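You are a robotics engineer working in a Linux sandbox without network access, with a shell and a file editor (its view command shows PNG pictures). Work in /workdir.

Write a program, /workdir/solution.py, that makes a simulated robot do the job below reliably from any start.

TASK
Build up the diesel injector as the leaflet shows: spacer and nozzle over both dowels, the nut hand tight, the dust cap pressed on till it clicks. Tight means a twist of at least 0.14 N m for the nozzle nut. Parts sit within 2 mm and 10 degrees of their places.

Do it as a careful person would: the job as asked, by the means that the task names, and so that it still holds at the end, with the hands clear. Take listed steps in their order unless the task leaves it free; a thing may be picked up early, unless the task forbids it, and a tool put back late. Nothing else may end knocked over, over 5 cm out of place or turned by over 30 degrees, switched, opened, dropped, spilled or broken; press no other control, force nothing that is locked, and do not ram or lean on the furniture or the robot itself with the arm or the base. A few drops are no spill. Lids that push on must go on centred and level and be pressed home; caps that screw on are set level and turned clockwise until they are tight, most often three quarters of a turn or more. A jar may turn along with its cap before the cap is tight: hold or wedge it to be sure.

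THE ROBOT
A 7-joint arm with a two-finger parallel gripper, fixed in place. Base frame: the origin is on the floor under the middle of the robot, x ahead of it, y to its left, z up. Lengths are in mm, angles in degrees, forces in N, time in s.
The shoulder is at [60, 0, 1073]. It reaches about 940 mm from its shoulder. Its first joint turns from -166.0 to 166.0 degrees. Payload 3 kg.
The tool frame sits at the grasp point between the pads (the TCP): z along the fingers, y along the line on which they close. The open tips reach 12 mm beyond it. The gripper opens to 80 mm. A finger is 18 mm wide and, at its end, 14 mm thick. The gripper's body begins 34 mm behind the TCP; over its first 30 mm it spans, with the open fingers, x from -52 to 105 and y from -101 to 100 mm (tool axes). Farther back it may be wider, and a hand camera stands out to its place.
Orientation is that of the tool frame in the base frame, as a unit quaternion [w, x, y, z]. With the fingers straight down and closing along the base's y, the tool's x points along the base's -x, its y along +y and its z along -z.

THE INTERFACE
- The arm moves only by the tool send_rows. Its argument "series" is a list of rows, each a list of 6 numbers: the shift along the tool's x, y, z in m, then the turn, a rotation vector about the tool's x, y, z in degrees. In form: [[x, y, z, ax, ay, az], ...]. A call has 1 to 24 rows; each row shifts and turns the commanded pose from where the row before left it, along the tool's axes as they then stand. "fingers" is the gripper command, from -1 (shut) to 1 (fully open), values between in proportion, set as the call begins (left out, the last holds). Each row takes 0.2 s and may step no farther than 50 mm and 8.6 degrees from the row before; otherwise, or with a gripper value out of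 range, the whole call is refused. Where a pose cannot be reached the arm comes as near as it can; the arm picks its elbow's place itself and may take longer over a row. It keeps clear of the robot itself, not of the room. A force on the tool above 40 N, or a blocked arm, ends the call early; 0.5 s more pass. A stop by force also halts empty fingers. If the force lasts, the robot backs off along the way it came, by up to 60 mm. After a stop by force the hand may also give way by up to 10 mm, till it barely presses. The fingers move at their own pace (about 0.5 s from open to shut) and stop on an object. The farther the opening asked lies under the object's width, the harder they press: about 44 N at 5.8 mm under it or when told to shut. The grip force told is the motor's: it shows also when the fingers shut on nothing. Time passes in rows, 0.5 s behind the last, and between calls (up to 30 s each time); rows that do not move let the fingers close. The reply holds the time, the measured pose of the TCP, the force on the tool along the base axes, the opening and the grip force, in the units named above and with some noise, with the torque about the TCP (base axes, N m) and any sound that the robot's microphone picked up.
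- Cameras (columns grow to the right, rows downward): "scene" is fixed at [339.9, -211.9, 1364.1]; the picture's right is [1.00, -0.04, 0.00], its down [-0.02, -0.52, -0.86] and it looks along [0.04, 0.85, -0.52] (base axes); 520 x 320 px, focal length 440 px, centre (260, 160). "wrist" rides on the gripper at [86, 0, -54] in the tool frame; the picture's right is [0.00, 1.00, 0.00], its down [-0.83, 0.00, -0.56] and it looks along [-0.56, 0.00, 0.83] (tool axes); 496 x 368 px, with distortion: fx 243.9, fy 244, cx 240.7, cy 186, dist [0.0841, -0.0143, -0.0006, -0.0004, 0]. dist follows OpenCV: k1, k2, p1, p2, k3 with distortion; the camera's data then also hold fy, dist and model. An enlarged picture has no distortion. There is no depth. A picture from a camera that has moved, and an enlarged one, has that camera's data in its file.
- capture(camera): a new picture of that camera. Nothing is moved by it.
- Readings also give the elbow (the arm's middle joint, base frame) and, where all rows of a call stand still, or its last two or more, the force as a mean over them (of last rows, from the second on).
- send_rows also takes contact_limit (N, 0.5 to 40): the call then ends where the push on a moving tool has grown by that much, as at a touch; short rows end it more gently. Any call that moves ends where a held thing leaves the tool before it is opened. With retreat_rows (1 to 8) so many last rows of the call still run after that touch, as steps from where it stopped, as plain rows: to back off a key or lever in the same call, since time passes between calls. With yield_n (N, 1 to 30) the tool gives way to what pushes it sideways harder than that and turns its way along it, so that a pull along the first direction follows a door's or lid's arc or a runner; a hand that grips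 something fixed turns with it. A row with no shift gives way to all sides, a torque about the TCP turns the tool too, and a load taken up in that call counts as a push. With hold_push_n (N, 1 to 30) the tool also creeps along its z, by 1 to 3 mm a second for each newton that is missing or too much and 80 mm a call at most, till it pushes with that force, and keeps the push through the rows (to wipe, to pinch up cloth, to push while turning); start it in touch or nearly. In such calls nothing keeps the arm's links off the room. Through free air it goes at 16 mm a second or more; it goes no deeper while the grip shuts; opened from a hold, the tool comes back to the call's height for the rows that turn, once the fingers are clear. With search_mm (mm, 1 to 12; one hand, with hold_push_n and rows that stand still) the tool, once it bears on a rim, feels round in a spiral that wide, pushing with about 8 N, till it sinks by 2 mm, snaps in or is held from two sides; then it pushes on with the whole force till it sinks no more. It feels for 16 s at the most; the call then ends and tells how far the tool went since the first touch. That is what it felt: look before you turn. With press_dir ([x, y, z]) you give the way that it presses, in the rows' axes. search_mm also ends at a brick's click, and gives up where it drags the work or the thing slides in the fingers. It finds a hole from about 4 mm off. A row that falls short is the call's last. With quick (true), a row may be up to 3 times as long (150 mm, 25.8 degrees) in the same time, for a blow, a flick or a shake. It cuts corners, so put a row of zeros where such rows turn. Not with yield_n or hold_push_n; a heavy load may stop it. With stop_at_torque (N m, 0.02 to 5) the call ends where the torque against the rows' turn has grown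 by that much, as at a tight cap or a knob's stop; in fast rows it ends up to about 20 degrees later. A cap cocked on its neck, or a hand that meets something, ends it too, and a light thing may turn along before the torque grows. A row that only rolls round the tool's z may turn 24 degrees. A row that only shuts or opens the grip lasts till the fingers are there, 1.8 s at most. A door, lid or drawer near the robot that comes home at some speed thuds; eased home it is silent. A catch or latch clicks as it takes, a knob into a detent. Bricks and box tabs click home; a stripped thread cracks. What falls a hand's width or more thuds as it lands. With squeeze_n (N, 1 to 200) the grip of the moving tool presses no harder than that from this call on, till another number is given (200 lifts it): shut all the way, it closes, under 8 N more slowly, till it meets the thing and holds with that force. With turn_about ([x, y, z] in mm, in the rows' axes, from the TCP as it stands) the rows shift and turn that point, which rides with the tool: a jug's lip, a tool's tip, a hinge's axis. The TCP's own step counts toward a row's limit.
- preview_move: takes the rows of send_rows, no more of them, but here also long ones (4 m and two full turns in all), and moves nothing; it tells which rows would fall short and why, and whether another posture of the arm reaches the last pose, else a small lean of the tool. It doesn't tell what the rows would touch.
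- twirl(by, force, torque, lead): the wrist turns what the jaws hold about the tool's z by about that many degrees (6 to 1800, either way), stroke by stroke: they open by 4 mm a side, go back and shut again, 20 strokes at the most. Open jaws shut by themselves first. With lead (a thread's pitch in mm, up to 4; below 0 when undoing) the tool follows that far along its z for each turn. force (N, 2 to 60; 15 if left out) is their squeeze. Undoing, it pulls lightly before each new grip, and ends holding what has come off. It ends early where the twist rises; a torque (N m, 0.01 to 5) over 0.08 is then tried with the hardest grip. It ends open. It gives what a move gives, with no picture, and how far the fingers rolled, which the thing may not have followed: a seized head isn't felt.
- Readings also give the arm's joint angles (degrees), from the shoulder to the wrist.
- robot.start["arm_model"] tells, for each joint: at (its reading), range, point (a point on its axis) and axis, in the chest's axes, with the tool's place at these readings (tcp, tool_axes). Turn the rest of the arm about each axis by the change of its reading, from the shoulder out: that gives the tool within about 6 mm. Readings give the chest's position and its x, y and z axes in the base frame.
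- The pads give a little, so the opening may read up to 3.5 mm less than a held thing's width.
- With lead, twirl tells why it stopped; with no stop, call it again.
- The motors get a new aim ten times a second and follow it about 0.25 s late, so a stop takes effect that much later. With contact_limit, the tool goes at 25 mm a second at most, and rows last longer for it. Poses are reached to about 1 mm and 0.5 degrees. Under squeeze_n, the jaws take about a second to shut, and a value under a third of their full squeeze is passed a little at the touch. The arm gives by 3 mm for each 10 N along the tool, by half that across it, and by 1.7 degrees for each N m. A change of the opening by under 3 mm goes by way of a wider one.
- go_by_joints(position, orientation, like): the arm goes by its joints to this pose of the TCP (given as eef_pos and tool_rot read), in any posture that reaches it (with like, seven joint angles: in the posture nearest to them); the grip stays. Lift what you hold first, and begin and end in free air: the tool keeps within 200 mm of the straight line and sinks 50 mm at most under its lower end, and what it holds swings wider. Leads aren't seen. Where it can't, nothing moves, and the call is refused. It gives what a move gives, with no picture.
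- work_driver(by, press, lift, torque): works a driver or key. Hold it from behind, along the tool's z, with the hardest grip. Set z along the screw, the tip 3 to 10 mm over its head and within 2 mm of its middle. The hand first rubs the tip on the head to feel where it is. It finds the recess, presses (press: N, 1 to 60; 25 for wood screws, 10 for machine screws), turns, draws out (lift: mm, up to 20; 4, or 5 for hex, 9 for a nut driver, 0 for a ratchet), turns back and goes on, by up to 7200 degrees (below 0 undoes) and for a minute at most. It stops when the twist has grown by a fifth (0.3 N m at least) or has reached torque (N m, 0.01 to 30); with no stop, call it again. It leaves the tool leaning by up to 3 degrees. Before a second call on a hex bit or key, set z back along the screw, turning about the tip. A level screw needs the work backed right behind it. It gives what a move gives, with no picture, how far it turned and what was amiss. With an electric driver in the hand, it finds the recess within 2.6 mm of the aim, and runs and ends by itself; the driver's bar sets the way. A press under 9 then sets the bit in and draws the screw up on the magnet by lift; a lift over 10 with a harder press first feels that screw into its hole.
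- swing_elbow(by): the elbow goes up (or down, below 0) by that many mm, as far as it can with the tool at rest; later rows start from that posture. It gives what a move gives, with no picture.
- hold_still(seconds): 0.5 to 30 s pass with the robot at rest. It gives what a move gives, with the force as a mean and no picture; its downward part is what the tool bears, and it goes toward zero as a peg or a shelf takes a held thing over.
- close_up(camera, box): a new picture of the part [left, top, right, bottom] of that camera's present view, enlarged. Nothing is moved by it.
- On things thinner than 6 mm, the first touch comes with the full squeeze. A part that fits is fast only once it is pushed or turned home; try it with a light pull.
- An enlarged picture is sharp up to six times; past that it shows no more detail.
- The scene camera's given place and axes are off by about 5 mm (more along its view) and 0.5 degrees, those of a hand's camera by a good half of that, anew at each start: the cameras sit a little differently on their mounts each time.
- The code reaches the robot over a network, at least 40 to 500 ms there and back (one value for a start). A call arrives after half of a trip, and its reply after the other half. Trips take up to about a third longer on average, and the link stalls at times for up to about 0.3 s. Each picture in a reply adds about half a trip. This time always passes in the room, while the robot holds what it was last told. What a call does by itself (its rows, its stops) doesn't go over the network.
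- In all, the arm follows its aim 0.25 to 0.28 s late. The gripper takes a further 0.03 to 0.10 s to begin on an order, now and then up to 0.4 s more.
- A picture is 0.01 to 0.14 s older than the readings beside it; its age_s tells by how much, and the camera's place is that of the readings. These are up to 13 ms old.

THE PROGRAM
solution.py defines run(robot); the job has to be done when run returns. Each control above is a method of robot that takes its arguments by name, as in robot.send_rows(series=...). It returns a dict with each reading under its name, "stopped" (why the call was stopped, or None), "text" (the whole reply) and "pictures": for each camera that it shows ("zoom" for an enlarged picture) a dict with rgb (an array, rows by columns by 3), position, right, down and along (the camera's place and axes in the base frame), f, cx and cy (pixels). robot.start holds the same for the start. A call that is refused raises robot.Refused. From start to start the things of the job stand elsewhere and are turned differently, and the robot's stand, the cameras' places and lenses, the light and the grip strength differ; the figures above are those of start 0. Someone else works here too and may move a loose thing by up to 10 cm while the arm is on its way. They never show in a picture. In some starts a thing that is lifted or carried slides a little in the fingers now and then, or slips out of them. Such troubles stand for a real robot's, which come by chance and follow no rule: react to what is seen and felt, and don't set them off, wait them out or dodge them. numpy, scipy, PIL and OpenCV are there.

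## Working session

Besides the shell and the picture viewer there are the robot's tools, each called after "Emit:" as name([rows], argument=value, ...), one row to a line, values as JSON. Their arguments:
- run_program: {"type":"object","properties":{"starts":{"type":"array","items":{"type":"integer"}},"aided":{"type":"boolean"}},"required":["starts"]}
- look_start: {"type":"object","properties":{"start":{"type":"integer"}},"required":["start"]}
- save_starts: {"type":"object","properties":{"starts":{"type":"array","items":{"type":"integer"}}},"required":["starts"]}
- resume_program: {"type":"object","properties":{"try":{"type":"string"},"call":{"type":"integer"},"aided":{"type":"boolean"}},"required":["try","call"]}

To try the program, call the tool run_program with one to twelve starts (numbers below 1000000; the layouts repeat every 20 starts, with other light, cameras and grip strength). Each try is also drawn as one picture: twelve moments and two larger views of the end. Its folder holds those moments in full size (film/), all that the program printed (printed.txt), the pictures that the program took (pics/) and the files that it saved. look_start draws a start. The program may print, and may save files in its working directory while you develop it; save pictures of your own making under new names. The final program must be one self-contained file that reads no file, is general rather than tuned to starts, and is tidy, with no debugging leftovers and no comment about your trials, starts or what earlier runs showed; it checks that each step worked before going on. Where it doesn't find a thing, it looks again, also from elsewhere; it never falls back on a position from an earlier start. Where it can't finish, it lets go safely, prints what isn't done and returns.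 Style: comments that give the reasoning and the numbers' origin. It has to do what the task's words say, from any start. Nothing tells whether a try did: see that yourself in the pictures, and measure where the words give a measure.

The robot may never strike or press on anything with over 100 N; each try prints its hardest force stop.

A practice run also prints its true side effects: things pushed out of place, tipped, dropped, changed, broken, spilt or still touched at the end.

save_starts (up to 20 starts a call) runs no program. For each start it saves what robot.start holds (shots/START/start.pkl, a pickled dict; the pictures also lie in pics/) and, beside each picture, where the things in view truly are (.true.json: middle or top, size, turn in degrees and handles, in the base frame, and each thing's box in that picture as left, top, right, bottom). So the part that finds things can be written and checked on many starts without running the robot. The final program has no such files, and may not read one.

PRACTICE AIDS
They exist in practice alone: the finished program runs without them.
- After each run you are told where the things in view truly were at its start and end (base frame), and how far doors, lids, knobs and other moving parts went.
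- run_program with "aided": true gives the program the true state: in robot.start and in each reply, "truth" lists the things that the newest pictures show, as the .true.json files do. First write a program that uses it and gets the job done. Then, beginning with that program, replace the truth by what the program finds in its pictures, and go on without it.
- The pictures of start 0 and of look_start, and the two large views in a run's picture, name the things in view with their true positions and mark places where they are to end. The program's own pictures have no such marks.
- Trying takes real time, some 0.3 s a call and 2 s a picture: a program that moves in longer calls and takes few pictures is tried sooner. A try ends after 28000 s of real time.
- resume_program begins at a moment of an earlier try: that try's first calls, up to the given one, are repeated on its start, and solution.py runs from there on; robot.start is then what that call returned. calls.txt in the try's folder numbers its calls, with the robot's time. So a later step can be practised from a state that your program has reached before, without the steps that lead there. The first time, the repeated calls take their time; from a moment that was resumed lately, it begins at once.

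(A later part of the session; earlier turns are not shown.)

```bash
cd /workdir && cat src/70_job.py; cat dev/log.py dev/util.py
```

```text
# ---------------------------------------------------------------- the job

STANDING = (3, 3, 1.5, 0, 0, 5)     # how far a fit may shift and turn a part that stands
LYING = (3, 3, 2, 6, 6, 6)
IN_HAND = (3, 1, 3, 1, 4, 4)        # in the tool's axes: the pads fix its y and its turn about x
SEEN = 0.5
TOUCH = 6.0                         # N; well above the noise, and harmless to everything here
# From these places in the bench's frame, and headings, the hand camera looks the bench over.
VIEWPOINTS = (-140, 0, 180), (-110, 190, 160), (-110, -190, 200), (-30, 280, 190), (-30, -280, 170)
VIEWPOINT_HEIGHT = 360.0
NUT_PITCH = 1.5
NUT_TORQUE = 0.25                   # N m; 0.14 is asked for, and the reading is good to about 0.03
NUT_HOME = -11.9                    # the foot of the tight nut, from the body's face
CAP_HOME = 26.2


def lowered(shape, place, floor):
    """The place moved up or down till the part touches the floor."""
    return moved(place, (floor - apply(place, shape.points)[:, 2].min()) * UP)


def middle_of(part, place):
    return apply(place, part.shape.height / 2 * UP)


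def opening_for(part):
    return 2 * part.shape.radius + 12


def postures(part):
    """The ways in which a part can rest, in groups, each with the freedom that its fit gets."""
    yield turns_of(part.shape, np.eye(4), 20), STANDING
    if part in (NUT_PART, CAP_PART):    # the nozzle can't stand on its tip; the spacer has no up
        yield turns_of(part.shape, pose(turn=(180, 0, 0)), 20), STANDING
    on_side = pose(turn=(0, 90 + part.slope, 0))
    yield [upright(0, heading) @ on_side for heading in range(0, 360, 8)], LYING


def grips(part, place, floor):
    """The tool poses that take a part as it rests, each with a penalty for what makes it worse."""
    tilt, yaw = tilt_of(place), yaw_of(place)
    if 30 < tilt < 150:
        # To stand it up the hand must turn by 90 degrees: the wrist starts over the top end.
        point, top = apply(place, part.handle * UP), bearing(place[:3, 2])
        ways = [(top + 180 * (lean > 0), lean, (50 - abs(lean)) / 5)
                for lean in (-30, -20, -10, -1, 1, 10, 20, 30, 40, 47)]
    else:
        point = place[:3, 3] + part.grip * UP if tilt < 90 else middle_of(part, place)
        turns = range(30, 360, 60) if part is NUT_PART else range(0, 360, 10)
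        # With the holes across the view, the nozzle's stem hides neither.
        ways = [(yaw + turn, lean, abs(lean) / 3 + 2 * (part is NOZZLE_PART) * toward(turn)[0] ** 2)
                if tilt < 90 else (yaw + turn, lean, (50 - abs(lean)) / 5)
                for turn in turns for lean in ((0, -12, 12, 24) if tilt < 90 else (0, 25, 45))]
    return [(tips_over(hand_down(point, heading, lean), floor), penalty)
            for heading, lean, penalty in ways]


def tips_over(tool, floor):
    """The tool pose, raised if need be to keep the fingertips 1.5 above the floor."""
    lowest = apply(tool, [(-9, 0, 12), (9, 0, 12)])[:, 2].min()
    return moved(tool, max(0, floor + 1.5 - lowest) * UP)


class Job:
    def __init__(self, arm, body):
        self.arm = arm
        self.body = body
        self.bench = Bench(body)

    # ------------------------------------------------------------ getting about

    def route(self, target):
        """Up, across and down. At the least height a held nut passes over the nozzle's tip."""
        start = self.arm.aim
        for height in self.bench.height + np.array([205, 260, 320]):
            up, over = (moved(end, max(0, height - end[2, 3]) * UP) for end in (start, target))
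            way = [up] + way_round(up, over)
            samples = [moved(a, share * (b - a)[:3, 3]) @ pose(turn=share * turn_of(inverse(a) @ b))
                       for a, b in zip(way, way[1:]) for share in np.linspace(0, 1, 12)]
            if self.bench.clearances(samples, FULL_OPENING).min() > 15:
                break
        return way + [target]

    def travel(self, target):
        """Goes to target over everything; returns whether it got there with what it held."""
        arm, had = self.arm, self.arm.holding
        for point in self.route(target):
            if length((point - arm.aim)[:3, 3]) > 0.5 or angle_between(point, arm.aim) > 0.3:
                if not arm.move(point) or arm.holding != had:
                    return False
        return True

    def choose(self, options, opening, but=None):
        """The best tool pose in reach among (pose, penalty), or None. Room comes first."""
        tools, penalties = zip(*options)
        room = self.bench.clearances(tools, opening, but)
        merit = (5 * np.minimum(room, 4) + np.minimum(room, 14) - penalties
                 - [self.arm.strain(tool) for tool in tools])
        for k in np.argsort(-merit)[:12]:
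            if room[k] > -4 and self.arm.reaches(self.route(tools[k])):
                log("choose", round(room[k], 1), round(merit[k], 1), "wrist", round(wrist_turn(tools[k])), "lean", round(180 - tilt_of(tools[k])))
                return tools[k]
        log("choose: none", room.max(), merit.max())
        return None

    # ------------------------------------------------------------ finding loose parts

    def identify(self, view, point, parts, reach):
        """Which of the parts rests near point, and how: (support, part, place)."""
        results, floor = [], self.bench.floor(point)
        for part in parts:
            for turned, spread in postures(part):
                guesses = [lowered(part.shape, place, floor) for place in turned]
                middles = [middle_of(part, guess) for guess in guesses]
                guesses = [moved(guess, view.on_plane(view.project(point), middle[2]) - middle)
                           for guess, middle in zip(guesses, middles)]
                support, place = locate(part.shape, view, guesses, reach, spread, slack=0.8, tries=2)
                results.append((support, part, place, spread))
        finals = []
        for _, part, place, spread in sorted(results, key=lambda result: -result[0])[:3]:
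            # Its own floor may be another than that of the point at which the search began.
            ray, middle = view.project(middle_of(part, place)), middle_of(part, place)
            height = middle_of(part, lowered(part.shape, place, self.bench.floor(middle)))[2]
            support, place = locate_turn(part.shape, view, moved(place, view.on_plane(ray, height) - middle), spread)
            finals.append((support, part, place))
        log("  id", point.round(), [(round(s, 2), p.name, round(tilt_of(q))) for s, p, q in finals])
        return max(finals, key=lambda result: result[0])

    def look_over(self, viewpoint, parts):
        """Looks the bench over from one place; returns {part: (support, place)} of those seen."""
        arm, bench = self.arm, self.bench
        x, y, heading = viewpoint
        if not self.travel(bench.frame @ hand_down((x, y, VIEWPOINT_HEIGHT), heading)):
            return {}
        if y == 0:
            arm.set_fingers(FULL_OPENING)       # out of the way of the leaflet's front edge
            bench.map(arm.enlarge(0, 0, 1, 1))
        # Four tiles, enlarged twice, cover the part of the view that is free of the fingers.
        spots = [spot for left in (0, 0.48) for top in (0, 0.16)
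                 for spot in bench.spots(arm.enlarge(left, top, left + 0.52, top + 0.52))]
        found, done = {}, []
        for _, point in sorted(spots, key=lambda spot: -spot[0])[:60]:
            missing = [part for part in parts if found.get(part, [0])[0] < 0.7]
            if missing and all(length(point - other) > 20 for other in done):
                view = arm.look(point, 90)
                support, part, place = self.identify(view, point, missing, 22)
                middle = middle_of(part, place)
                taken = any(length(middle - middle_of(other, there)) < 16 and better > support
                            for other, (better, there) in found.items())
                done.append(point)
                if support > max(SEEN, found.get(part, [0])[0]) and not taken:
                    found[part] = support, place
                    done.append(view.on_plane(view.project(middle), point[2]))
        return found

    def survey(self, parts, first):
        """Finds the loose parts anew, from more places until the first of them is among them."""
        found = {}
        for k in range(len(VIEWPOINTS)):
            viewpoint = VIEWPOINTS[(first + k) % len(VIEWPOINTS)]
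            missing = [part for part in parts if found.get(part, [0])[0] < 0.6]
            for part, sight in self.look_over(viewpoint, missing).items():
                found[part] = max(sight, found.get(part, sight), key=lambda entry: entry[0])
            if found.get(parts[0], [0])[0] >= 0.6:
                break
        self.bench.loose = {part: place for part, (_, place) in found.items()}
        log("survey", self.arm.state["time_s"], [(p.name, round(s, 2), middle_of(p, q).round().tolist(), round(tilt_of(q))) for p, (s, q) in found.items()])

    # ------------------------------------------------------------ taking and putting down

    def pick(self, part):
        """Grips a loose part; returns its pose in the tool's frame, or None if that failed."""
        arm, shape, place = self.arm, part.shape, self.bench.loose[part]
        floor, opening = self.bench.floor(middle_of(part, place)), opening_for(part)
        planned = self.choose(grips(part, place, floor), opening, but=part)
        if planned is None:
            return None

        def grip():
            floor = apply(place, shape.points)[:, 2].min()
            return min((tool for tool, _ in grips(part, place, floor)),
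                       key=lambda tool: angle_between(tool, planned))

        arm.set_fingers(opening)
        if not self.travel(moved(planned, 55 * UP)):
            return None
        # Someone may have moved it meanwhile; then the room around it has to be checked anew.
        before = middle_of(part, place)
        above = arm.look(before, 60 + shape.height)
        support, _, place = self.identify(above, before, [part], 12)
        log("above", round(support, 2), middle_of(part, place) - before)
        if (support < SEEN or length(middle_of(part, place) - before) > 10
                or angle_between(grip(), planned) > 31):
            return None
        if not arm.move(moved(grip(), 12 * UP), contact_limit=TOUCH):
            return None
        # A second look from lower down fixes its height, and shows that it is still there.
        near = arm.look(middle_of(part, place), 30 + shape.height)
        spread = LYING if 30 < tilt_of(place) < 150 else STANDING
        support, seen = locate(shape, near, [place], 6, spread)
        if support < SEEN or length((seen - place)[:3, 3]) > 3:
            log("near lost", support, (seen - place)[:3, 3])
            return None
        place = fit(shape, [above, near], seen, spread)
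        log("near", round(support, 2), place[:3, 3], round(yaw_of(place), 1), "floor", round(floor, 1))
        target = grip()
        arm.move(target, step=4, contact_limit=TOUCH)
        if arm.pose[2, 3] > target[2, 3] + 2.5:
            return None
        arm.set_fingers(0)
        log("grip", arm.opening, (inverse(arm.pose) @ place)[:3, 3])
        return inverse(arm.pose) @ place if arm.holding else None

    def look_at_held(self, part, held):
        """The pose of the held part in the tool's frame, measured anew; None if it isn't seen."""
        arm = self.arm
        view = arm.look(middle_of(part, arm.pose @ held), 26 + 1.2 * part.shape.height)
        axes, expected = arm.pose[:3, :3], arm.pose @ held
        support, place = locate(part.shape, view, [expected], 1.5, IN_HAND, axes)
        first = support
        if support < 0.7:      # it may have slid or tipped between the pads
            guesses = [guess for tip in range(-24, 25, 6)
                       for guess in depths_of(arm.pose @ pose(turn=(0, tip, 0)) @ held, view, 10)]
            _, other = locate(part.shape, view, guesses, 10, IN_HAND, axes, slack=0.6, tries=4)
            support, place = max((support, place), locate_turn(part.shape, view, other, IN_HAND, axes),
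                                 key=lambda result: result[0])
        log("held", round(first, 2), round(support, 2), (inverse(arm.pose) @ place)[:3, 3], turn_of(inverse(arm.pose) @ place @ inverse(held)))
        return inverse(arm.pose) @ place if support > SEEN else None

    def put_down(self, part, held):
        """Sets the held part down where there is room: upright if the hand can, else lying."""
        arm, bench = self.arm, self.bench
        spots = apply(bench.frame, grid((-140, 60), (-330, 330), (0, 0), step=20))
        spots = spots[[bench.floor(spot) == bench.height for spot in spots]]
        room = KDTree(bench.obstacles(part)[:, :2]).query(spots[:, :2])[0]
        spot = spots[np.argmax(np.minimum(room, 80) - length(spots - arm.aim[:3, 3]) / 20
                               - np.abs(length(spots[:, :2]) - 560) / 20)]
        options = []
        for heading in range(0, 360, 30):
            for lean in range(-40, 51, 5):
                place = hand_down(spot, heading, lean) @ held
                place = moved(place, spot - middle_of(part, place))
                tool = tips_over(lowered(part.shape, place, bench.height) @ inverse(held), bench.height)
                # Each part falls back on its foot from a tilt of up to 30 degrees.
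                tilt = tilt_of(place)
                if tilt < 20 or abs(tilt - 90) < 15:
                    penalty = tilt / 3 if tilt < 20 else 20 + abs(tilt - 90) / 3
                    options.append((tool, penalty + abs(lean) / 20))
        tool = self.choose(options or [(hand_down(spot + 40 * UP, yaw_of(arm.aim)), 0)], opening_for(part), but=part)
        if tool is not None and self.travel(moved(tool, 25 * UP)):
            log("put down", tool[:3, 3], tilt_of(tool @ held))
            arm.move(moved(tool, -1 * UP), step=4, contact_limit=3)
            self.let_go(part)

    def let_go(self, part):
        self.arm.set_fingers(max(opening_for(part), self.arm.opening))
        self.arm.shift(55 * UP)

    # ------------------------------------------------------------ at the injector

    def on_injector(self, part, low, high):
        """The pose of the part if it is on the injector's axis with its foot at such a height."""
        view = self.arm.look(self.body[:3, 3] + ((low + high + part.shape.height) / 2) * UP,
                             35 + 1.2 * part.shape.height + high - low)
        guesses = [guess for height in np.arange(low, high + 1, 2)
                   for guess in turns_of(part.shape, moved(self.body, height * UP), 10)]
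        _, place = locate(part.shape, view, guesses, 1.5, (0.5, 0.5, 2, 1, 1, 5))
        support, place = locate_turn(part.shape, view, place, (0.5, 0.5, 2, 1, 1, 5))
        log("on injector", part.name, round(support, 2), (place - self.body)[:3, 3], round(tilt_of(place), 1), round(wrap(yaw_of(place) - yaw_of(self.body), part.shape.period or 1), 1))
        return place if support > 0.45 and length((place - self.body)[:2, 3]) < 2 else None

    def seats(self, part):
        """The poses in which the part can go on: two over the dowels, any for nut and cap."""
        step = 180 if part.shape.period == 180 else 2
        return [moved(self.body, part.seat * UP, (0, 0, turn)) for turn in range(0, 360, step)]

    def slide_on(self, part, held):
        """Carries the held part over and lowers it onto its seat; returns whether it is there.

        It is still held afterwards, unless it was lost on the way.
        """
        arm, rise = self.arm, (part.entry - part.seat) * UP
        hovers = [moved(seat @ inverse(held), rise + 12 * UP) for seat in self.seats(part)]
        hover = min(hovers, key=lambda tool: arm.strain(tool) + angle_between(tool, arm.aim) / 200)
        if not self.travel(hover):
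            return False
        for attempt in range(5):
            # It may have slid on the way, and the arm's readings are best compared in one posture.
            for _ in range(3):
                seen = self.look_at_held(part, held) if arm.holding else None
                if seen is None:
                    return False
                change, held = length((seen - held)[:3, 3]) + angle_between(seen, held) / 4, seen
                target = min((seat @ inverse(held) for seat in self.seats(part)),
                             key=lambda tool: angle_between(tool, arm.aim))
                if change < 2:
                    break
                arm.move(moved(target, rise + 12 * UP))
            arm.settle(moved(target, rise + 3 * UP), 0.3)
            log("settled", (arm.pose - arm.aim)[:3, 3])
            if not arm.holding:
                return False
            arm.move(moved(target, -4 * UP), step=2, contact_limit=TOUCH)
            log("down", (arm.pose - target)[:3, 3], arm.force)
            seen = self.look_at_held(part, held) if arm.holding else None
            height = (arm.pose @ (held if seen is None else seen) - self.body)[2, 3] - part.seat
            log("height", round(height, 2))
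            if arm.holding and height < (2.5 if part is NUT_PART else 1.2):
                return True
            arm.move(moved(target, rise + 12 * UP))
        return False

    def tighten(self):
        """Screws the nut down; returns whether it is both tight and all the way down."""
        arm = self.arm
        for _ in range(3):
            nut = self.on_injector(NUT_PART, NUT_HOME, NUT_PART.seat + 2)
            if nut is None:
                return False
            point = np.r_[self.body[:2, 3], nut[2, 3] + NUT_PART.grip]
            flats = [hand_down(point, yaw_of(nut) + turn) for turn in range(30, 360, 60)]
            grip = min(flats, key=lambda tool: abs(wrist_turn(tool) - 45))
            arm.swing(moved(grip, (arm.aim - grip)[2, 3] * UP))
            arm.move(moved(grip, 5 * UP), contact_limit=TOUCH)
            arm.settle(grip, 0.4)
            # The thread is four turns long.
            for _ in range(3):
                arm.call("twirl", by=1080, force=20, torque=NUT_TORQUE, lead=NUT_PITCH)
                arm.aim = arm.pose
                log("twirl", {k: v for k, v in arm.state.items() if k not in ("pictures", "text", "joint angles", "elbow", "chest position", "chest axes", "tool_rot", "truth")})
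                tight = "torque asked for" in arm.state["text"]
                if tight or arm.state["stopped"]:
                    break
            self.let_go(NUT_PART)
            nut = self.on_injector(NUT_PART, NUT_HOME, NUT_PART.seat + 2)
            if tight and nut is not None and (nut - self.body)[2, 3] < NUT_HOME + 1.5:
                return True
        return False

    def press_cap(self):
        """Pushes the held cap down till it clicks, with 30 N at the most."""
        arm, start = self.arm, self.arm.aim
        for _ in range(12):
            if "snap" in arm.heard or "click" in arm.heard or arm.force[2] > 30:
                break
            arm.shift(-1.5 * UP)
            log("press", (arm.pose - start)[:3, 3], arm.force)
        clicked = "snap" in arm.heard or "click" in arm.heard
        arm.move(moved(start, 1 * UP))
        return clicked

    def fasten(self, part):
        """Finishes a part that is held on its seat, and lets go; returns whether it is home."""
        clicked = part is CAP_PART and self.press_cap()
        self.let_go(part)
        if part is NUT_PART:
            return self.tighten()
        home = CAP_HOME if part is CAP_PART else part.seat
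        place = self.on_injector(part, home, home + 6)
        seated = place is not None and (place - self.body)[2, 3] < home + 1.5
        return seated and (clicked or part is not CAP_PART)

    def mount(self, part):
        """Finds a part and puts it on the injector, starting afresh when something goes wrong."""
        arm, misses = self.arm, 0
        for _ in range(10):
            self.survey(PARTS[PARTS.index(part):], first=misses // 2)
            if part not in self.bench.loose:
                raise Stuck(f"the {part.name} was not found")
            held = self.pick(part)
            if held is None:
                misses += 1
            elif tilt_of(arm.pose @ held) > 30:
                self.put_down(part, held)
            else:
                arm.heard = ""
                if self.slide_on(part, held):
                    if self.fasten(part):
                        return
                    raise Stuck(f"the {part.name} is on the injector but not home")
                if arm.holding:
                    self.put_down(part, held)
            if not arm.holding:
                arm.set_fingers(opening_for(part))
        raise Stuck(f"the {part.name} could not be put on")


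def run(robot):
    arm, todo = Arm(robot), list(PARTS)
    try:
        job = Job(arm, find_body(arm))
        while todo:
            job.mount(todo[0])
            log("DONE", todo[0].name, arm.state["time_s"])
            todo.pop(0)
        arm.shift(80 * UP)
    except (Stuck, robot.Refused) as reason:
        print(f"Stopped: {reason}. Not done: {', '.join(part.name for part in todo)}.")


np.set_printoptions(suppress=True, precision=2, linewidth=250, legacy="1.25")
_LOG = open("log.txt", "w")
def log(*a):
    print(*a, file=_LOG, flush=True)
import sys,json,glob,pickle,os,re
from PIL import Image
for f in sorted(glob.glob('/workdir/src/[1-8]*.py')): exec(compile(open(f).read(),f,'exec'))
np.set_printoptions(suppress=True,precision=2,linewidth=160)
def load(f):
    c={k:np.array(v) if isinstance(v,list) else v for k,v in json.load(open(f[:-4]+'.json')).items()}
    c['rgb']=np.array(Image.open(f).convert('RGB')); return c
def overlay(view,shape,place,txt='',im=None,col=(0,255,0)):
    if im is None: im=(255*(view.rgb/255.)**.7).astype(np.uint8)
    for u in view.outline(shape,place)[1]:
        if abs(u).max()<2000: cv2.circle(im,(int(u[0]*16),int(u[1]*16)),12,col,-1,cv2.LINE_AA,4)
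    cv2.putText(im,txt,(3,14),0,.5,(255,255,0),1,cv2.LINE_AA); return im
def sheet(ims,cols=4,out='/workdir/dev/m.png',scale=1):
    h=max(i.shape[0] for i in ims); w=max(i.shape[1] for i in ims)
    M=np.zeros((h*((len(ims)+cols-1)//cols),w*cols,3),np.uint8)
    for k,i in enumerate(ims): M[k//cols*h:][:i.shape[0],k%cols*w:][:,:i.shape[1]]=i if i.ndim==3 else i[...,None]
    if scale!=1: M=cv2.resize(M,None,fx=scale,fy=scale,interpolation=cv2.INTER_AREA)
    Image.fromarray(M).save(out)
def log(*a): print(*a)
```

```bash
cd /workdir && ls runs runs/017_start0 runs/017_start0/pics | head -80; for k in 0 1 2 3; do echo == $k; grep -v '^  id' runs/017_start$k/log.txt | cut -c1-200 | head -70; done; nproc
```

```text
runs:
002_start1
003_start0
004_start0
005_start0
006_start0
007_start0
008_start0
009_start0
010_start0
011_start0
012_start0
012_start1
012_start2
012_start3
012_start4
012_start5
012_start6
012_start7
012_start8
012_start9
013_start2
013_start6
013_start7
014_start0
015_start0
015_start1
015_start2
015_start3
015_start4
015_start5
015_start6
015_start7
015_start8
015_start9
016_start10
016_start11
016_start12
016_start13
016_start14
016_start15
016_start16
016_start17
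016_start18
016_start19
017_start0
017_start1
017_start2
017_start3

runs/017_start0:
calls.txt
film
film.png
log.txt
pics
printed.txt
solution.py

runs/017_start0/pics:
000_scene.json
000_scene.png
000_wrist.json
000_wrist.png
005_zoom.json
005_zoom.png
008_zoom.json
008_zoom.png
012_zoom.json
012_zoom.png
015_zoom.json
015_zoom.png
019_zoom.json
019_zoom.png
022_zoom.json
022_zoom.png
027_zoom.json
027_zoom.png
031_zoom.json
031_zoom.png
== 0
LS [519.33 477.44 845.69] -45.4 [ 1.44  0.26 -6.38] 6 0.1974187011858007
survey 40.9 [('nut', 0.72, [387.0, 477.0, 762.0], 0), ('spacer', 0.93, [446.0, 406.0, 744.0], 0), ('nozzle', 0.88, [506.0, 625.0, 758.0], 0), ('dust cap', 0.92, [636.0, 489.0, 753.0], 0)]
choose 14.2 33.9 wrist 38 lean 0
above 0.96 [0.19 0.22 0.24]
near 0.97 [447.02 405.87 739.84] 109.9 floor 739.7
grip 16.8 [-0.29  0.12 13.16]
held 0.87 0.87 [-0.57  0.07 13.52] [-0.05 -0.44 -3.67]
settled [-0.81 -0.15 -0.21]
  > send_rows 91.1 stopped in row 13: the force on the tool changed by as much as was asked; the commanded pose now lies on the row's line, as far along as the tool got None [-0.1, 0.7, 1.1] 16.8
down [-0.41  0.45 -0.11] [-0.1  0.7  1.1]
held 0.66 0.66 [-0.68  0.19 13.49] [-0.07 -0.16 -0.07]
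height -0.09
on injector spacer 0.71 [-0.78 -0.02 -0.07] 0.3 0.0
DONE spacer 96.1
survey 102.4 [('nut', 0.73, [387.0, 477.0, 762.0], 0), ('nozzle', 0.88, [506.0, 625.0, 758.0], 0), ('dust cap', 0.92, [636.0, 489.0, 754.0], 0)]
choose 11.2 26.4 wrist -17 lean 12
above 0.94 [0.2  0.04 0.04]
near 0.82 [505.91 624.34 740.06] 103.3 floor 739.7
grip 17.0 [ 2.61 -0.59 14.82]
held 0.35 0.76 [ 2.54  0.53 18.12] [-0.85  0.55  1.9 ]
held 0.76 0.76 [ 2.27  0.41 18.29] [ 0.09 -0.11 -0.05]
settled [-0.16  0.23  0.06]
  > send_rows 140.8 stopped in row 8: the force on the tool changed by as much as was asked; the commanded pose now lies on the row's line, as far along as the tool got None [0.4, 0.6, 0.4] 16.8
down [ 0.24  0.53 -0.04] [0.4 0.6 0.4]
held 0.75 0.75 [ 2.55  0.41 18.23] [ 0.13 -0.07  0.16]
height -0.05
on injector nozzle 0.89 [0.   0.23 9.88] 0.5 -0.2
DONE nozzle 144.8
survey 151.3 [('nut', 0.72, [387.0, 478.0, 762.0], 0), ('dust cap', 0.92, [636.0, 489.0, 753.0], 0)]
choose 16.8 33.6 wrist 88 lean 0
above 0.75 [ 0.36 -0.33 -0.09]
near 0.79 [387.21 477.29 739.89] 50.6 floor 739.7
grip 23.9 [ 0.18 -0.92 35.1 ]
  > send_rows 178.1 stopped in row 5: the held thing left the tool; the commanded pose is now the measured one None [0.8, 0.2, 0.0] 0.3
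survey 184.2 [('nut', 0.69, [366.0, 416.0, 755.0], 94), ('dust cap', 0.92, [636.0, 489.0, 754.0], 0)]
choose 12.7 29.9 wrist 119 lean 40
above 0.66 [ 0.64  0.5  -2.84]
near 0.66 [388.97 411.94 756.74] -26.8 floor 739.7
grip 26.9 [22.83  1.83 20.17]
choose 13.4 26.0 wrist 41 lean 40
  > send_rows 275.6 stopped in row 5: the held thing left the tool; the commanded pose is now the measured one None [0.3, 0.0, -0.8] 0.1
survey 283.3 [('nut', 0.69, [366.0, 413.0, 754.0], 95), ('dust cap', 0.92, [636.0, 489.0, 754.0], 0)]
choose 12.8 30.1 wrist 119 lean 40
above 0.67 [ 0.74  0.48 -1.42]
near 0.65 [388.56 409.04 754.28] -21.6 floor 739.7
grip 26.9 [21.3   2.09 22.58]
choose 14.0 27.0 wrist 41 lean 40
  > send_rows 357.6 stopped in row 5: the held thing left the tool; the commanded pose is now the measured one None [0.2, 0.7, 0.4] 0.0
survey 366.2 [('nut', 0.63, [357.0, 413.0, 754.0], 91), ('dust cap', 0.92, [637.0, 489.0, 754.0], 0)]
choose 12.6 29.9 wrist 115 lean 40
above 0.64 [ 0.92 -0.11  0.63]
survey 442.8 [('nut', 0.66, [357.0, 413.0, 753.0], 91), ('dust cap', 0.92, [636.0, 489.0, 753.0], 0)]
choose 12.8 30.1 wrist 115 lean 40
above 0.5 [0.94 2.39 0.07]
survey 535.1 [('nut', 0.77, [357.0, 413.0, 752.0], 90), ('dust cap', 0.74, [636.0, 489.0, 753.0], 0)]
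choose 13.1 30.4 wrist 115 lean 40
above 0.52 [13.3   0.04  9.68]
survey 561.1 [('nut', 0.74, [357.0, 413.0, 753.0], 90), ('dust cap', 0.73, [636.0, 489.0, 753.0], 0)]
choose 13.0 30.3 wrist 115 lean 40
above 0.52 [13.91  1.05  9.45]
survey 585.2 [('nut', 0.66, [358.0, 412.0, 754.0], 91), ('dust cap', 0.91, [637.0, 489.0, 753.0], 0)]
choose 12.6 29.9 wrist 115 lean 40
above 0.5 [ 0.86  2.45 -0.01]
survey 657.5 [('nut', 0.65, [358.0, 412.0, 754.0], 91), ('dust cap', 0.92, [637.0, 489.0, 753.0], 0)]
choose 12.8 30.1 wrist 115 lean 40
above 0.48 [12.43 -0.03  8.41]
survey 786.3 [('dust cap', 0.93, [637.0, 489.0, 753.0], 0), ('nut', 0.65, [357.0, 413.0, 754.0], 91)]
choose 12.6 29.9 wrist 115 lean 40
above 0.49 [ 0.89  2.06 -0.18]
== 1
LS [655.07  69.78 846.19] 90.4 [-0.04 -2.3  -4.43] 6 0.22065429795875113
survey 38.4 [('spacer', 0.89, [579.0, 394.0, 744.0], 0), ('nozzle', 0.88, [770.0, 162.0, 759.0], 0), ('dust cap', 0.94, [515.0, -9.0, 753.0], 0), ('nut', 0.64, [740.0, 46.0, 762.0], 0)]
choose 23.5 34.0 wrist 45 lean 0
above 0.94 [-0.87  3.44  0.83]
near 0.97 [577.65 397.46 740.18] 19.3 floor 740.2
grip 17.2 [ 0.34  0.1  13.22]
held 0.8 0.8 [ 0.09  0.42 13.77] [ 0.24 -0.16  6.24]
held 0.82 0.82 [ 0.24  0.39 13.72] [0.07 0.07 0.2 ]
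settled [-0.19 -0.2  -0.21]
  > send_rows 148.2 stopped in row 13: the force on the tool changed by as much as was asked; the commanded pose now lies on the row's line, as far along as the tool got None [-0.9, 0.4, 1.1] 17.1
down [-0.29 -0.3  -0.41] [-0.9  0.4  1.1]
held 0.57 0.57 [-0.29  0.39 13.54] [ 0.07 -0.32  0.22]
height -0.23
on injector spacer 0.67 [-0.07  0.37 -0.28] 0.2 0.1
DONE spacer 152.7
survey 161.7 [('nut', 0.63, [740.0, 45.0, 762.0], 0), ('nozzle', 0.88, [770.0, 161.0, 759.0], 0), ('dust cap', 0.93, [515.0, -9.0, 753.0], 0)]
choose 8.4 22.0 wrist -2 lean 12
above 0.92 [-1.43  2.92 -0.  ]
near 0.88 [768.5  164.32 740.12] 18.4 floor 740.2
grip 17.2 [ 3.09  0.22 14.25]
held -0.06 0.26 [26.04  7.09  9.11] [ 0.49 24.07 -1.91]
choose 17.1 32.8 wrist 47 lean 10
put down [514.93 118.73 755.07] 1.973187820305121
  > send_rows 259.6 stopped in row 4: the force on the tool changed by as much as was asked; the commanded pose now lies on the row's line, as far along as the tool got None [-0.5, 0.0, 0.6] 7.6
survey 267.7 [('nozzle', 0.89, [515.0, 116.0, 759.0], 0), ('dust cap', 0.93, [515.0, -9.0, 753.0], 0), ('nut', 0.6, [740.0, 46.0, 762.0], 0)]
choose 21.1 33.3 wrist -23 lean 0
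above 0.92 [-0.72  1.62  0.21]
near 0.93 [514.13 117.94 740.22] -109.5 floor 740.2
grip 16.6 [-0.27 -1.23 13.68]
held 0.79 0.79 [ 0.2  -0.2  13.62] [ 0.42 -0.55 -0.27]
settled [ 0.3  -0.35  0.89]
  > send_rows 350.3 stopped in row 8: the force on the tool changed by as much as was asked; the commanded pose now lies on the row's line, as far along as the tool got None [0.1, -0.4, 0.4] 16.6
down [ 0.1  -0.15 -0.11] [ 0.1 -0.4  0.4]
held 0.77 0.77 [-0.35 -0.35 13.44] [-0.01  0.11  0.02]
height 0.07
on injector nozzle 0.9 [ 0.26 -0.47 10.31] 0.7 -0.4
DONE nozzle 354.0
survey 417.7 [('dust cap', 0.93, [514.0, -9.0, 753.0], 0), ('nut', 0.75, [738.0, 44.0, 763.0], 0)]
choose 9.3 28.3 wrist 145 lean 0
above 0.77 [-0.63  4.5   0.26]
near 0.74 [737.48  48.65 739.91] 57.9 floor 740.2
grip 23.9 [-0.51 -0.84 36.19]
held 0.74 0.74 [-0.18 -0.48 35.57] [ 0.39  0.07 -0.42]
settled [ 0.23 -0.1   0.03]
  > send_rows 456.9 stopped in row 7: the force on the tool changed by as much as was asked; the commanded pose now lies on the row's line, as far along as the tool got None [0.1, 0.5, -0.2] 23.9
down [-0.07 -0.1   0.23] [ 0.1  0.5 -0.2]
held 0.62 0.62 [-0.1  -0.36 35.94] [ 0.12  0.28 -0.06]
height -0.14
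on injector nut 0.66 [ 0.68 -0.03 -6.33] 0.4 -8.2
twirl {'stopped': None, 'time_s': 531.8, 'eef_pos': [655.1, 70.3, 870.1], 'contact_force': [-0.1, 0.9, 0.9], 'mean force': [-0.19, -0.02, 0.01], 'torque': [-0.02, 0.0, -0.01], 'grip_width': 37.8, 'gra
  > twirl 566.4 the twist at the wrist rose to the torque asked for None [-0.4, 0.4, 0.4] 37.7
twirl {'stopped': 'the twist at the wrist rose to the torque asked for', 'time_s': 566.4, 'eef_pos': [655.5, 69.5, 868.9], 'contact_force': [-0.4, 0.4, 0.4], 'mean force': [0.18, -0.35, -0.02], 'torqu
on injector nut 0.66 [ -0.37  -0.54 -12.36] 0.3 -5.9
DONE nut 569.5
survey 576.2 [('dust cap', 0.94, [515.0, -9.0, 753.0], 0)]
choose 36.8 34.0 wrist 41 lean 0
above 0.93 [-0.42  2.45  0.25]
near 0.92 [514.05  -6.81 740.18] -0.0 floor 740.2
grip 19.7 [ 0.05 -0.44 21.02]
held 0.85 0.85 [ 0.19  0.01 20.65] [ 0.44  0.31 -0.01]
settled [ 0.57 -0.37 -0.05]
  > send_rows 611.6 stopped in row 14: the force on the tool changed by as much as was asked; the commanded pose now lies on the row's line, as far along as the tool got None [-0.2, -0.4, 2.2] 19.7
down [ 0.27 -0.17  0.05] [-0.2 -0.4  2.2]
held 0.86 0.86 [-0.07  0.1  20.93] [ 0.01 -0.07 -0.  ]
height -0.22
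press [ 0.27 -0.17 -0.1 ] [-1.3 -0.3  6.4]
press [ 0.37 -0.17 -0.2 ] [-1.7 -0.2  7.1]
press [ 0.47 -0.17 -0.2 ] [-2.6 -0.3  9.2]
  > send_rows 615.9 None snap [-3.9, 1.3, 11.2] 19.7
press [-0.13 -0.07 -1.1 ] [-3.9  1.3 11.2]
== 2
LS [237.15 618.52 846.1 ] -45.1 [-1.37  2.49 -0.05] 6 0.2654798354472821
survey 41.3 [('nut', 0.74, [245.0, 407.0, 762.0], 0), ('spacer', 0.89, [362.0, 623.0, 745.0], 0), ('nozzle', 0.72, [182.0, 333.0, 751.0], 89), ('dust cap', 0.94, [95.0, 492.0, 753.0], 180)]
choose 17.4 33.3 wrist -22 lean 0
above 0.93 [-0.21 -1.45 -0.51]
near 0.95 [361.18 621.38 740.02] 87.9 floor 740.1
grip 17.2 [-1.29 -0.03 12.49]
held 0.29 0.87 [-1.   -0.17 14.7 ] [ 0.21 -0.17  1.33]
held 0.87 0.87 [-0.9  -0.46 14.91] [-0.03 -0.01 -0.03]
settled [ 0.24 -0.14 -1.41]
  > send_rows 89.1 stopped in row 13: the force on the tool changed by as much as was asked; the commanded pose now lies on the row's line, as far along as the tool got None [-0.2, 1.4, 0.9] 17.2
down [ 0.04 -0.24 -0.11] [-0.2  1.4  0.9]
held 0.66 0.66 [ 0.14 -0.41 14.32] [0.32 0.72 0.73]
height 0.48
on injector spacer 0.71 [-0.1  -0.56 -0.31] 0.3 -0.2
DONE spacer 94.4
survey 100.5 [('nut', 0.76, [246.0, 406.0, 762.0], 0), ('dust cap', 0.94, [95.0, 492.0, 753.0], 180), ('nozzle', 0.67, [101.0, 413.0, 749.0], 91)]
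choose 12.8 31.2 wrist 149 lean 47
above 0.36 [ 0.36 -0.05 -2.08]
survey 176.4 [('nut', 0.77, [245.0, 407.0, 763.0], 0), ('dust cap', 0.93, [95.0, 492.0, 753.0], 180), ('nozzle', 0.75, [177.0, 338.0, 750.0], 89)]
choose 12.8 31.0 wrist 163 lean 47
above 0.36 [-7.47  7.07 -3.11]
survey 212.3 [('nozzle', 0.83, [302.0, 687.0, 759.0], 0), ('nut', 0.76, [246.0, 406.0, 762.0], 0), ('dust cap', 0.93, [96.0, 494.0, 753.0], 0)]
choose 17.8 32.8 wrist 161 lean 0
above 0.89 [-2.1  -1.83 -0.09]
near 0.92 [299.71 684.94 739.71] 146.8 floor 740.1
grip 17.2 [ 0.31 -0.91 12.89]
  > send_rows 246.7 stopped in row 2: the force on the tool passed its limit at 40 N (the readings are from after the stop); the commanded pose is now the measured one None [0.0, 0.3, -0.9] 7.6
choose 21.1 33.8 wrist 52 lean 0
put down [186.48 470.01 753.6 ] 0.25615202898849815
  > send_rows 254.1 stopped in row 2: the force on the tool changed by as much as was asked; the commanded pose now lies on the row's line, as far along as the tool got None [-0.1, -0.9, -0.1] 7.5
survey 262.4 [('nozzle', 0.87, [189.0, 470.0, 758.0], 0), ('nut', 0.77, [246.0, 406.0, 762.0], 0), ('dust cap', 0.93, [97.0, 493.0, 754.0], 0)]
choose 20.7 33.8 wrist 56 lean 0
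above 0.9 [-2.09  0.01  0.06]
near 0.93 [187.61 469.45 740.18] 44.3 floor 740.1
grip 17.0 [ 1.14  0.44 14.52]
held 0.74 0.74 [-0.08 -0.41 17.28] [-0.3  -0.37  1.31]
held 0.77 0.77 [ 0.15 -0.51 17.24] [0.12 0.18 0.08]
settled [0.45 0.06 0.66]
  > send_rows 308.1 stopped in row 8: the force on the tool changed by as much as was asked; the commanded pose now lies on the row's line, as far along as the tool got None [-0.6, -0.1, 0.3] 16.7
down [ 0.35 -0.34 -0.04] [-0.6 -0.1  0.3]
held 0.72 0.72 [ 0.32 -0.48 17.33] [ 0.12 -0.15  0.15]
height -0.13
on injector nozzle 0.88 [ 0.23  0.31 10.01] 0.5 -0.3
DONE nozzle 312.3
survey 318.5 [('nut', 0.76, [245.0, 406.0, 762.0], 0), ('dust cap', 0.94, [95.0, 492.0, 753.0], 180)]
choose 33.3 33.3 wrist -24 lean 0
above 0.77 [-0.62 -0.84  0.03]
near 0.77 [244.33 405.63 740.07] 4.0 floor 740.1
grip 23.6 [-1.24  0.34 35.13]
held 0.73 0.73 [-0.69 -0.25 35.48] [0.06 0.1  0.41]
settled [-0.09  0.03 -0.28]
  > send_rows 356.8 stopped in row 6: the force on the tool changed by as much as was asked; the commanded pose now lies on the row's line, as far along as the tool got None [0.7, -0.5, -0.3] 23.7
down [-0.09  0.23 -0.28] [ 0.7 -0.5 -0.3]
held 0.6 0.6 [-0.98 -0.01 35.48] [ 0.09 -0.25 -1.37]
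height -0.29
on injector nut 0.65 [-0.32  0.45 -6.52] 0.1 6.3
twirl {'stopped': None, 'time_s': 430.7, 'eef_pos': [236.8, 618.9, 870.3], 'contact_force': [0.0, -0.2, -0.1], 'mean force': [-0.15, -0.27, 0.1], 'torque': [0.0, -0.02, -0.03], 'grip_width': 37.9, 'gr
  > twirl 473.0 the twist at the wrist rose to the torque asked for None [0.0, 0.3, 0.8] 37.8
twirl {'stopped': 'the twist at the wrist rose to the torque asked for', 'time_s': 473.0, 'eef_pos': [236.8, 618.3, 868.3], 'contact_force': [0.0, 0.3, 0.8], 'mean force': [0.19, -0.03, 0.12], 'torque
on injector nut 0.62 [ -0.41   0.31 -12.44] 0.0 6.0
DONE nut 476.3
survey 482.6 [('dust cap', 0.94, [95.0, 492.0, 753.0], 180)]
choose 15.4 33.0 wrist 41 lean 45
above 0.94 [0.51 1.24 0.09]
near 0.94 [ 95.59 493.09 740.65] 0.0 floor 740.1
grip 20.6 [-8.64 -0.16 20.07]
held 0.89 0.89 [-9.04 -0.4  20.36] [-0.02  0.2  -0.17]
settled [ 0.65  0.16 -0.28]
  > send_rows 522.4 stopped in row 14: the force on the tool changed by as much as was asked; the commanded pose now lies on the row's line, as far along as the tool got None [0.0, -0.1, 0.2] 20.6
down [-0.35  0.26 -0.08] [ 0.  -0.1  0.2]
== 3
LS [343.21 442.15 845.94] 135.0 [-0.66 -3.04  3.72] 6 0.25391260143851274
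survey 38.7 [('nozzle', 0.9, [123.0, 455.0, 757.0], 0), ('dust cap', 0.92, [555.0, 319.0, 757.0], 0), ('nut', 0.74, [433.0, 570.0, 762.0], 0), ('spacer', 0.77, [147.0, 317.0, 749.0], 88)]
choose 13.5 26.9 wrist -22 lean 20
above 0.62 [  2.84 -12.35   0.45]
survey 68.5 [('nozzle', 0.91, [124.0, 456.0, 757.0], 0), ('dust cap', 0.92, [555.0, 320.0, 757.0], 0), ('nut', 0.74, [433.0, 571.0, 762.0], 0), ('spacer', 0.81, [150.0, 314.0, 749.0], 90)]
choose 13.1 26.4 wrist -22 lean 20
survey 93.9 [('spacer', 0.93, [125.0, 455.0, 745.0], 0), ('nut', 0.7, [435.0, 570.0, 762.0], 0), ('dust cap', 0.85, [556.0, 319.0, 757.0], 0), ('nozzle', 0.54, [325.0, 603.0, 759.0], 0)]
choose 29.5 34.0 wrist 40 lean 0
survey 213.1 [('spacer', 0.94, [125.0, 455.0, 745.0], 0), ('dust cap', 0.86, [556.0, 319.0, 757.0], 0), ('nut', 0.73, [435.0, 570.0, 762.0], 0), ('nozzle', 0.55, [325.0, 604.0, 758.0], 0)]
choose 29.5 34.0 wrist 40 lean 0
above 0.74 [-1.25 -0.33  0.73]
near 0.76 [123.32 454.95 740.76] -85.1 floor 739.9
grip 17.3 [ 1.54  0.35 14.44]
  > send_rows 275.1 None thud [1.2, -0.1, 0.3] 0.3
survey 279.9 [('spacer', 0.94, [128.0, 463.0, 745.0], 0), ('dust cap', 0.86, [557.0, 319.0, 758.0], 0), ('nut', 0.73, [435.0, 570.0, 762.0], 0), ('nozzle', 0.55, [325.0, 604.0, 759.0], 0)]
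choose 29.6 34.0 wrist 48 lean 0
above 0.75 [-1.55 -0.24  0.65]
near 0.78 [126.58 462.76 740.72] -88.1 floor 739.9
grip 17.2 [ 1.21  1.64 14.39]
held 0.23 0.51 [ 1.75 -0.37 14.15] [ 0.02 -0.13 -0.13]
held 0.53 0.53 [ 1.64 -0.13 14.21] [-0.02 -0.07  0.16]
settled [-0.39  0.52 -0.14]
  > send_rows 361.7 stopped in row 13: the force on the tool changed by as much as was asked; the commanded pose now lies on the row's line, as far along as the tool got None [-0.2, -0.3, 0.7] 17.2
down [0.01 0.52 0.86] [-0.2 -0.3  0.7]
held 0.52 0.52 [ 1.74 -0.42 14.18] [ 0.04 -0.26 -0.4 ]
height 0.89
on injector spacer 0.56 [-0.33  0.39  1.01] 0.1 -0.3
DONE spacer 366.1
survey 373.5 [('dust cap', 0.92, [555.0, 320.0, 757.0], 0), ('nut', 0.74, [433.0, 571.0, 762.0], 0), ('nozzle', 0.73, [-20.0, 463.0, 750.0], 90)]
choose 12.8 31.3 wrist 134 lean 47
above 0.35 [ 2.77 -5.45 -1.74]
survey 408.7 [('dust cap', 0.92, [555.0, 320.0, 757.0], 0), ('nut', 0.74, [433.0, 571.0, 762.0], 0), ('nozzle', 0.64, [130.0, 314.0, 749.0], 91)]
choose 28.8 25.3 wrist -25 lean 10
above 0.12 [  1.92 -15.58  -2.11]
survey 629.9 [('nut', 0.73, [435.0, 570.0, 762.0], 0), ('dust cap', 0.85, [556.0, 319.0, 757.0], 0), ('nozzle', 0.55, [325.0, 604.0, 758.0], 0)]
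choose 3.2 17.8 wrist 126 lean 0
survey 804.6 [('nut', 0.74, [434.0, 570.0, 762.0], 0), ('dust cap', 0.86, [556.0, 319.0, 757.0], 0), ('nozzle', 0.69, [131.0, 313.0, 749.0], 90)]
choose 28.8 25.3 wrist -23 lean 10
above 0.12 [  0.59 -15.57  -1.25]
survey 960.5 [('nozzle', 0.72, [131.0, 313.0, 750.0], 89), ('nut', 0.74, [434.0, 570.0, 762.0], 0), ('dust cap', 0.93, [554.0, 319.0, 757.0], 0)]
choose 28.8 25.3 wrist -23 lean 10
above 0.2 [12.89 -6.36 -3.74]
survey 1073.2 [('nozzle', 0.7, [123.0, 320.0, 750.0], 89), ('nut', 0.7, [434.0, 570.0, 762.0], 0), ('dust cap', 0.93, [554.0, 319.0, 757.0], 0)]
choose 28.8 25.3 wrist -24 lean 10
survey 1140.3 [('dust cap', 0.93, [555.0, 319.0, 757.0], 0), ('nut', 0.71, [432.0, 569.0, 762.0], 0), ('nozzle', 0.68, [220.0, 224.0, 749.0], 91)]
choose: none 29.46143987087885 29.566589269317205
survey 1280.0 [('nozzle', 0.63, [131.0, 313.0, 749.0], 90), ('nut', 0.71, [434.0, 570.0, 762.0], 0), ('dust cap', 0.93, [554.0, 319.0, 757.0], 0)]
choose 28.8 25.3 wrist -25 lean 10
above 0.14 [  2.81 -10.15  -1.17]
survey 1410.3 [('dust cap', 0.93, [554.0, 319.0, 757.0], 0), ('nut', 0.71, [432.0, 570.0, 762.0], 0)]
2
```

View /workdir/start0/pics/000_scene.png

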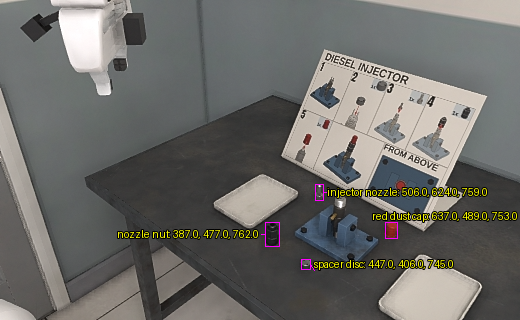

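```bash
cd /workdir && head -c 600 runs/017_start3/calls.txt; echo; awk 'NR>=60 && NR<=135' runs/017_start3/calls.txt | cut -c1-220 | grep -v close_up | head -50; cat runs/017_start0/printed.txt | head
```

```text
1 2.0 s send_rows
2 3.2 s send_rows
3 4.0 s send_rows
4 4.1 s close_up
5 5.5 s send_rows
6 6.3 s send_rows
7 6.3 s close_up
8 10.1 s send_rows
9 10.9 s send_rows
10 11.0 s close_up
11 12.8 s send_rows
12 13.6 s send_rows
13 13.7 s close_up
14 15.9 s send_rows
15 16.7 s send_rows
16 16.8 s close_up
17 19.7 s send_rows
18 20.5 s send_rows
19 20.6 s close_up
20 23.2 s send_rows
21 25.4 s send_rows
22 26.2 s send_rows
23 26.3 s close_up
24 29.6 s send_rows
25 30.4 s send_rows
26 30.5 s close_up
27 31.9 s send_rows
28 34.5 s send_rows
29 37.1 s send_rows
30 37.9 s send_rows
31 38.7 s send_rows
32 3
61 87.0 s preview_move
62 88.0 s send_rows
63 89.7 s send_rows
64 90.5 s send_rows
65 91.3 s send_rows
66 93.1 s send_rows
67 93.9 s send_rows
99 204.6 s preview_move
100 205.4 s send_rows
101 208.4 s send_rows
102 209.2 s send_rows
103 212.3 s send_rows
104 213.1 s send_rows
135 260.7 s preview_move
Stopped: the nut could not be put on. Not done: nut, dust cap.
```

```bash
cd /workdir && grep -n -E ' 17[0-9]\.[0-9]| 27[0-9]\.[0-9]' runs/017_start0/calls.txt | cut -c1-260 | head -30; ls runs/017_start0/pics/*.png | wc -l; ls runs/017_start0/film
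```

```text
134:134 172.1 s send_rows
135:135 172.9 s send_rows
136:136 173.1 s close_up
137:137 174.9 s send_rows
138:138 176.0 s send_rows
139:139 178.1 s send_rows
140:140 179.1 s send_rows
180:180 270.1 s send_rows
181:181 270.2 s close_up
182:182 271.7 s send_rows
183:183 273.2 s send_rows
184:184 273.6 s preview_move
185:185 275.6 s send_rows
186:186 276.6 s send_rows
187:187 279.2 s send_rows
296
00_0s.png
01_39s.png
02_75s.png
03_98s.png
04_143s.png
05_204s.png
06_289s.png
07_400s.png
08_554s.png
09_649s.png
10_761s.png
11_873s.png
```

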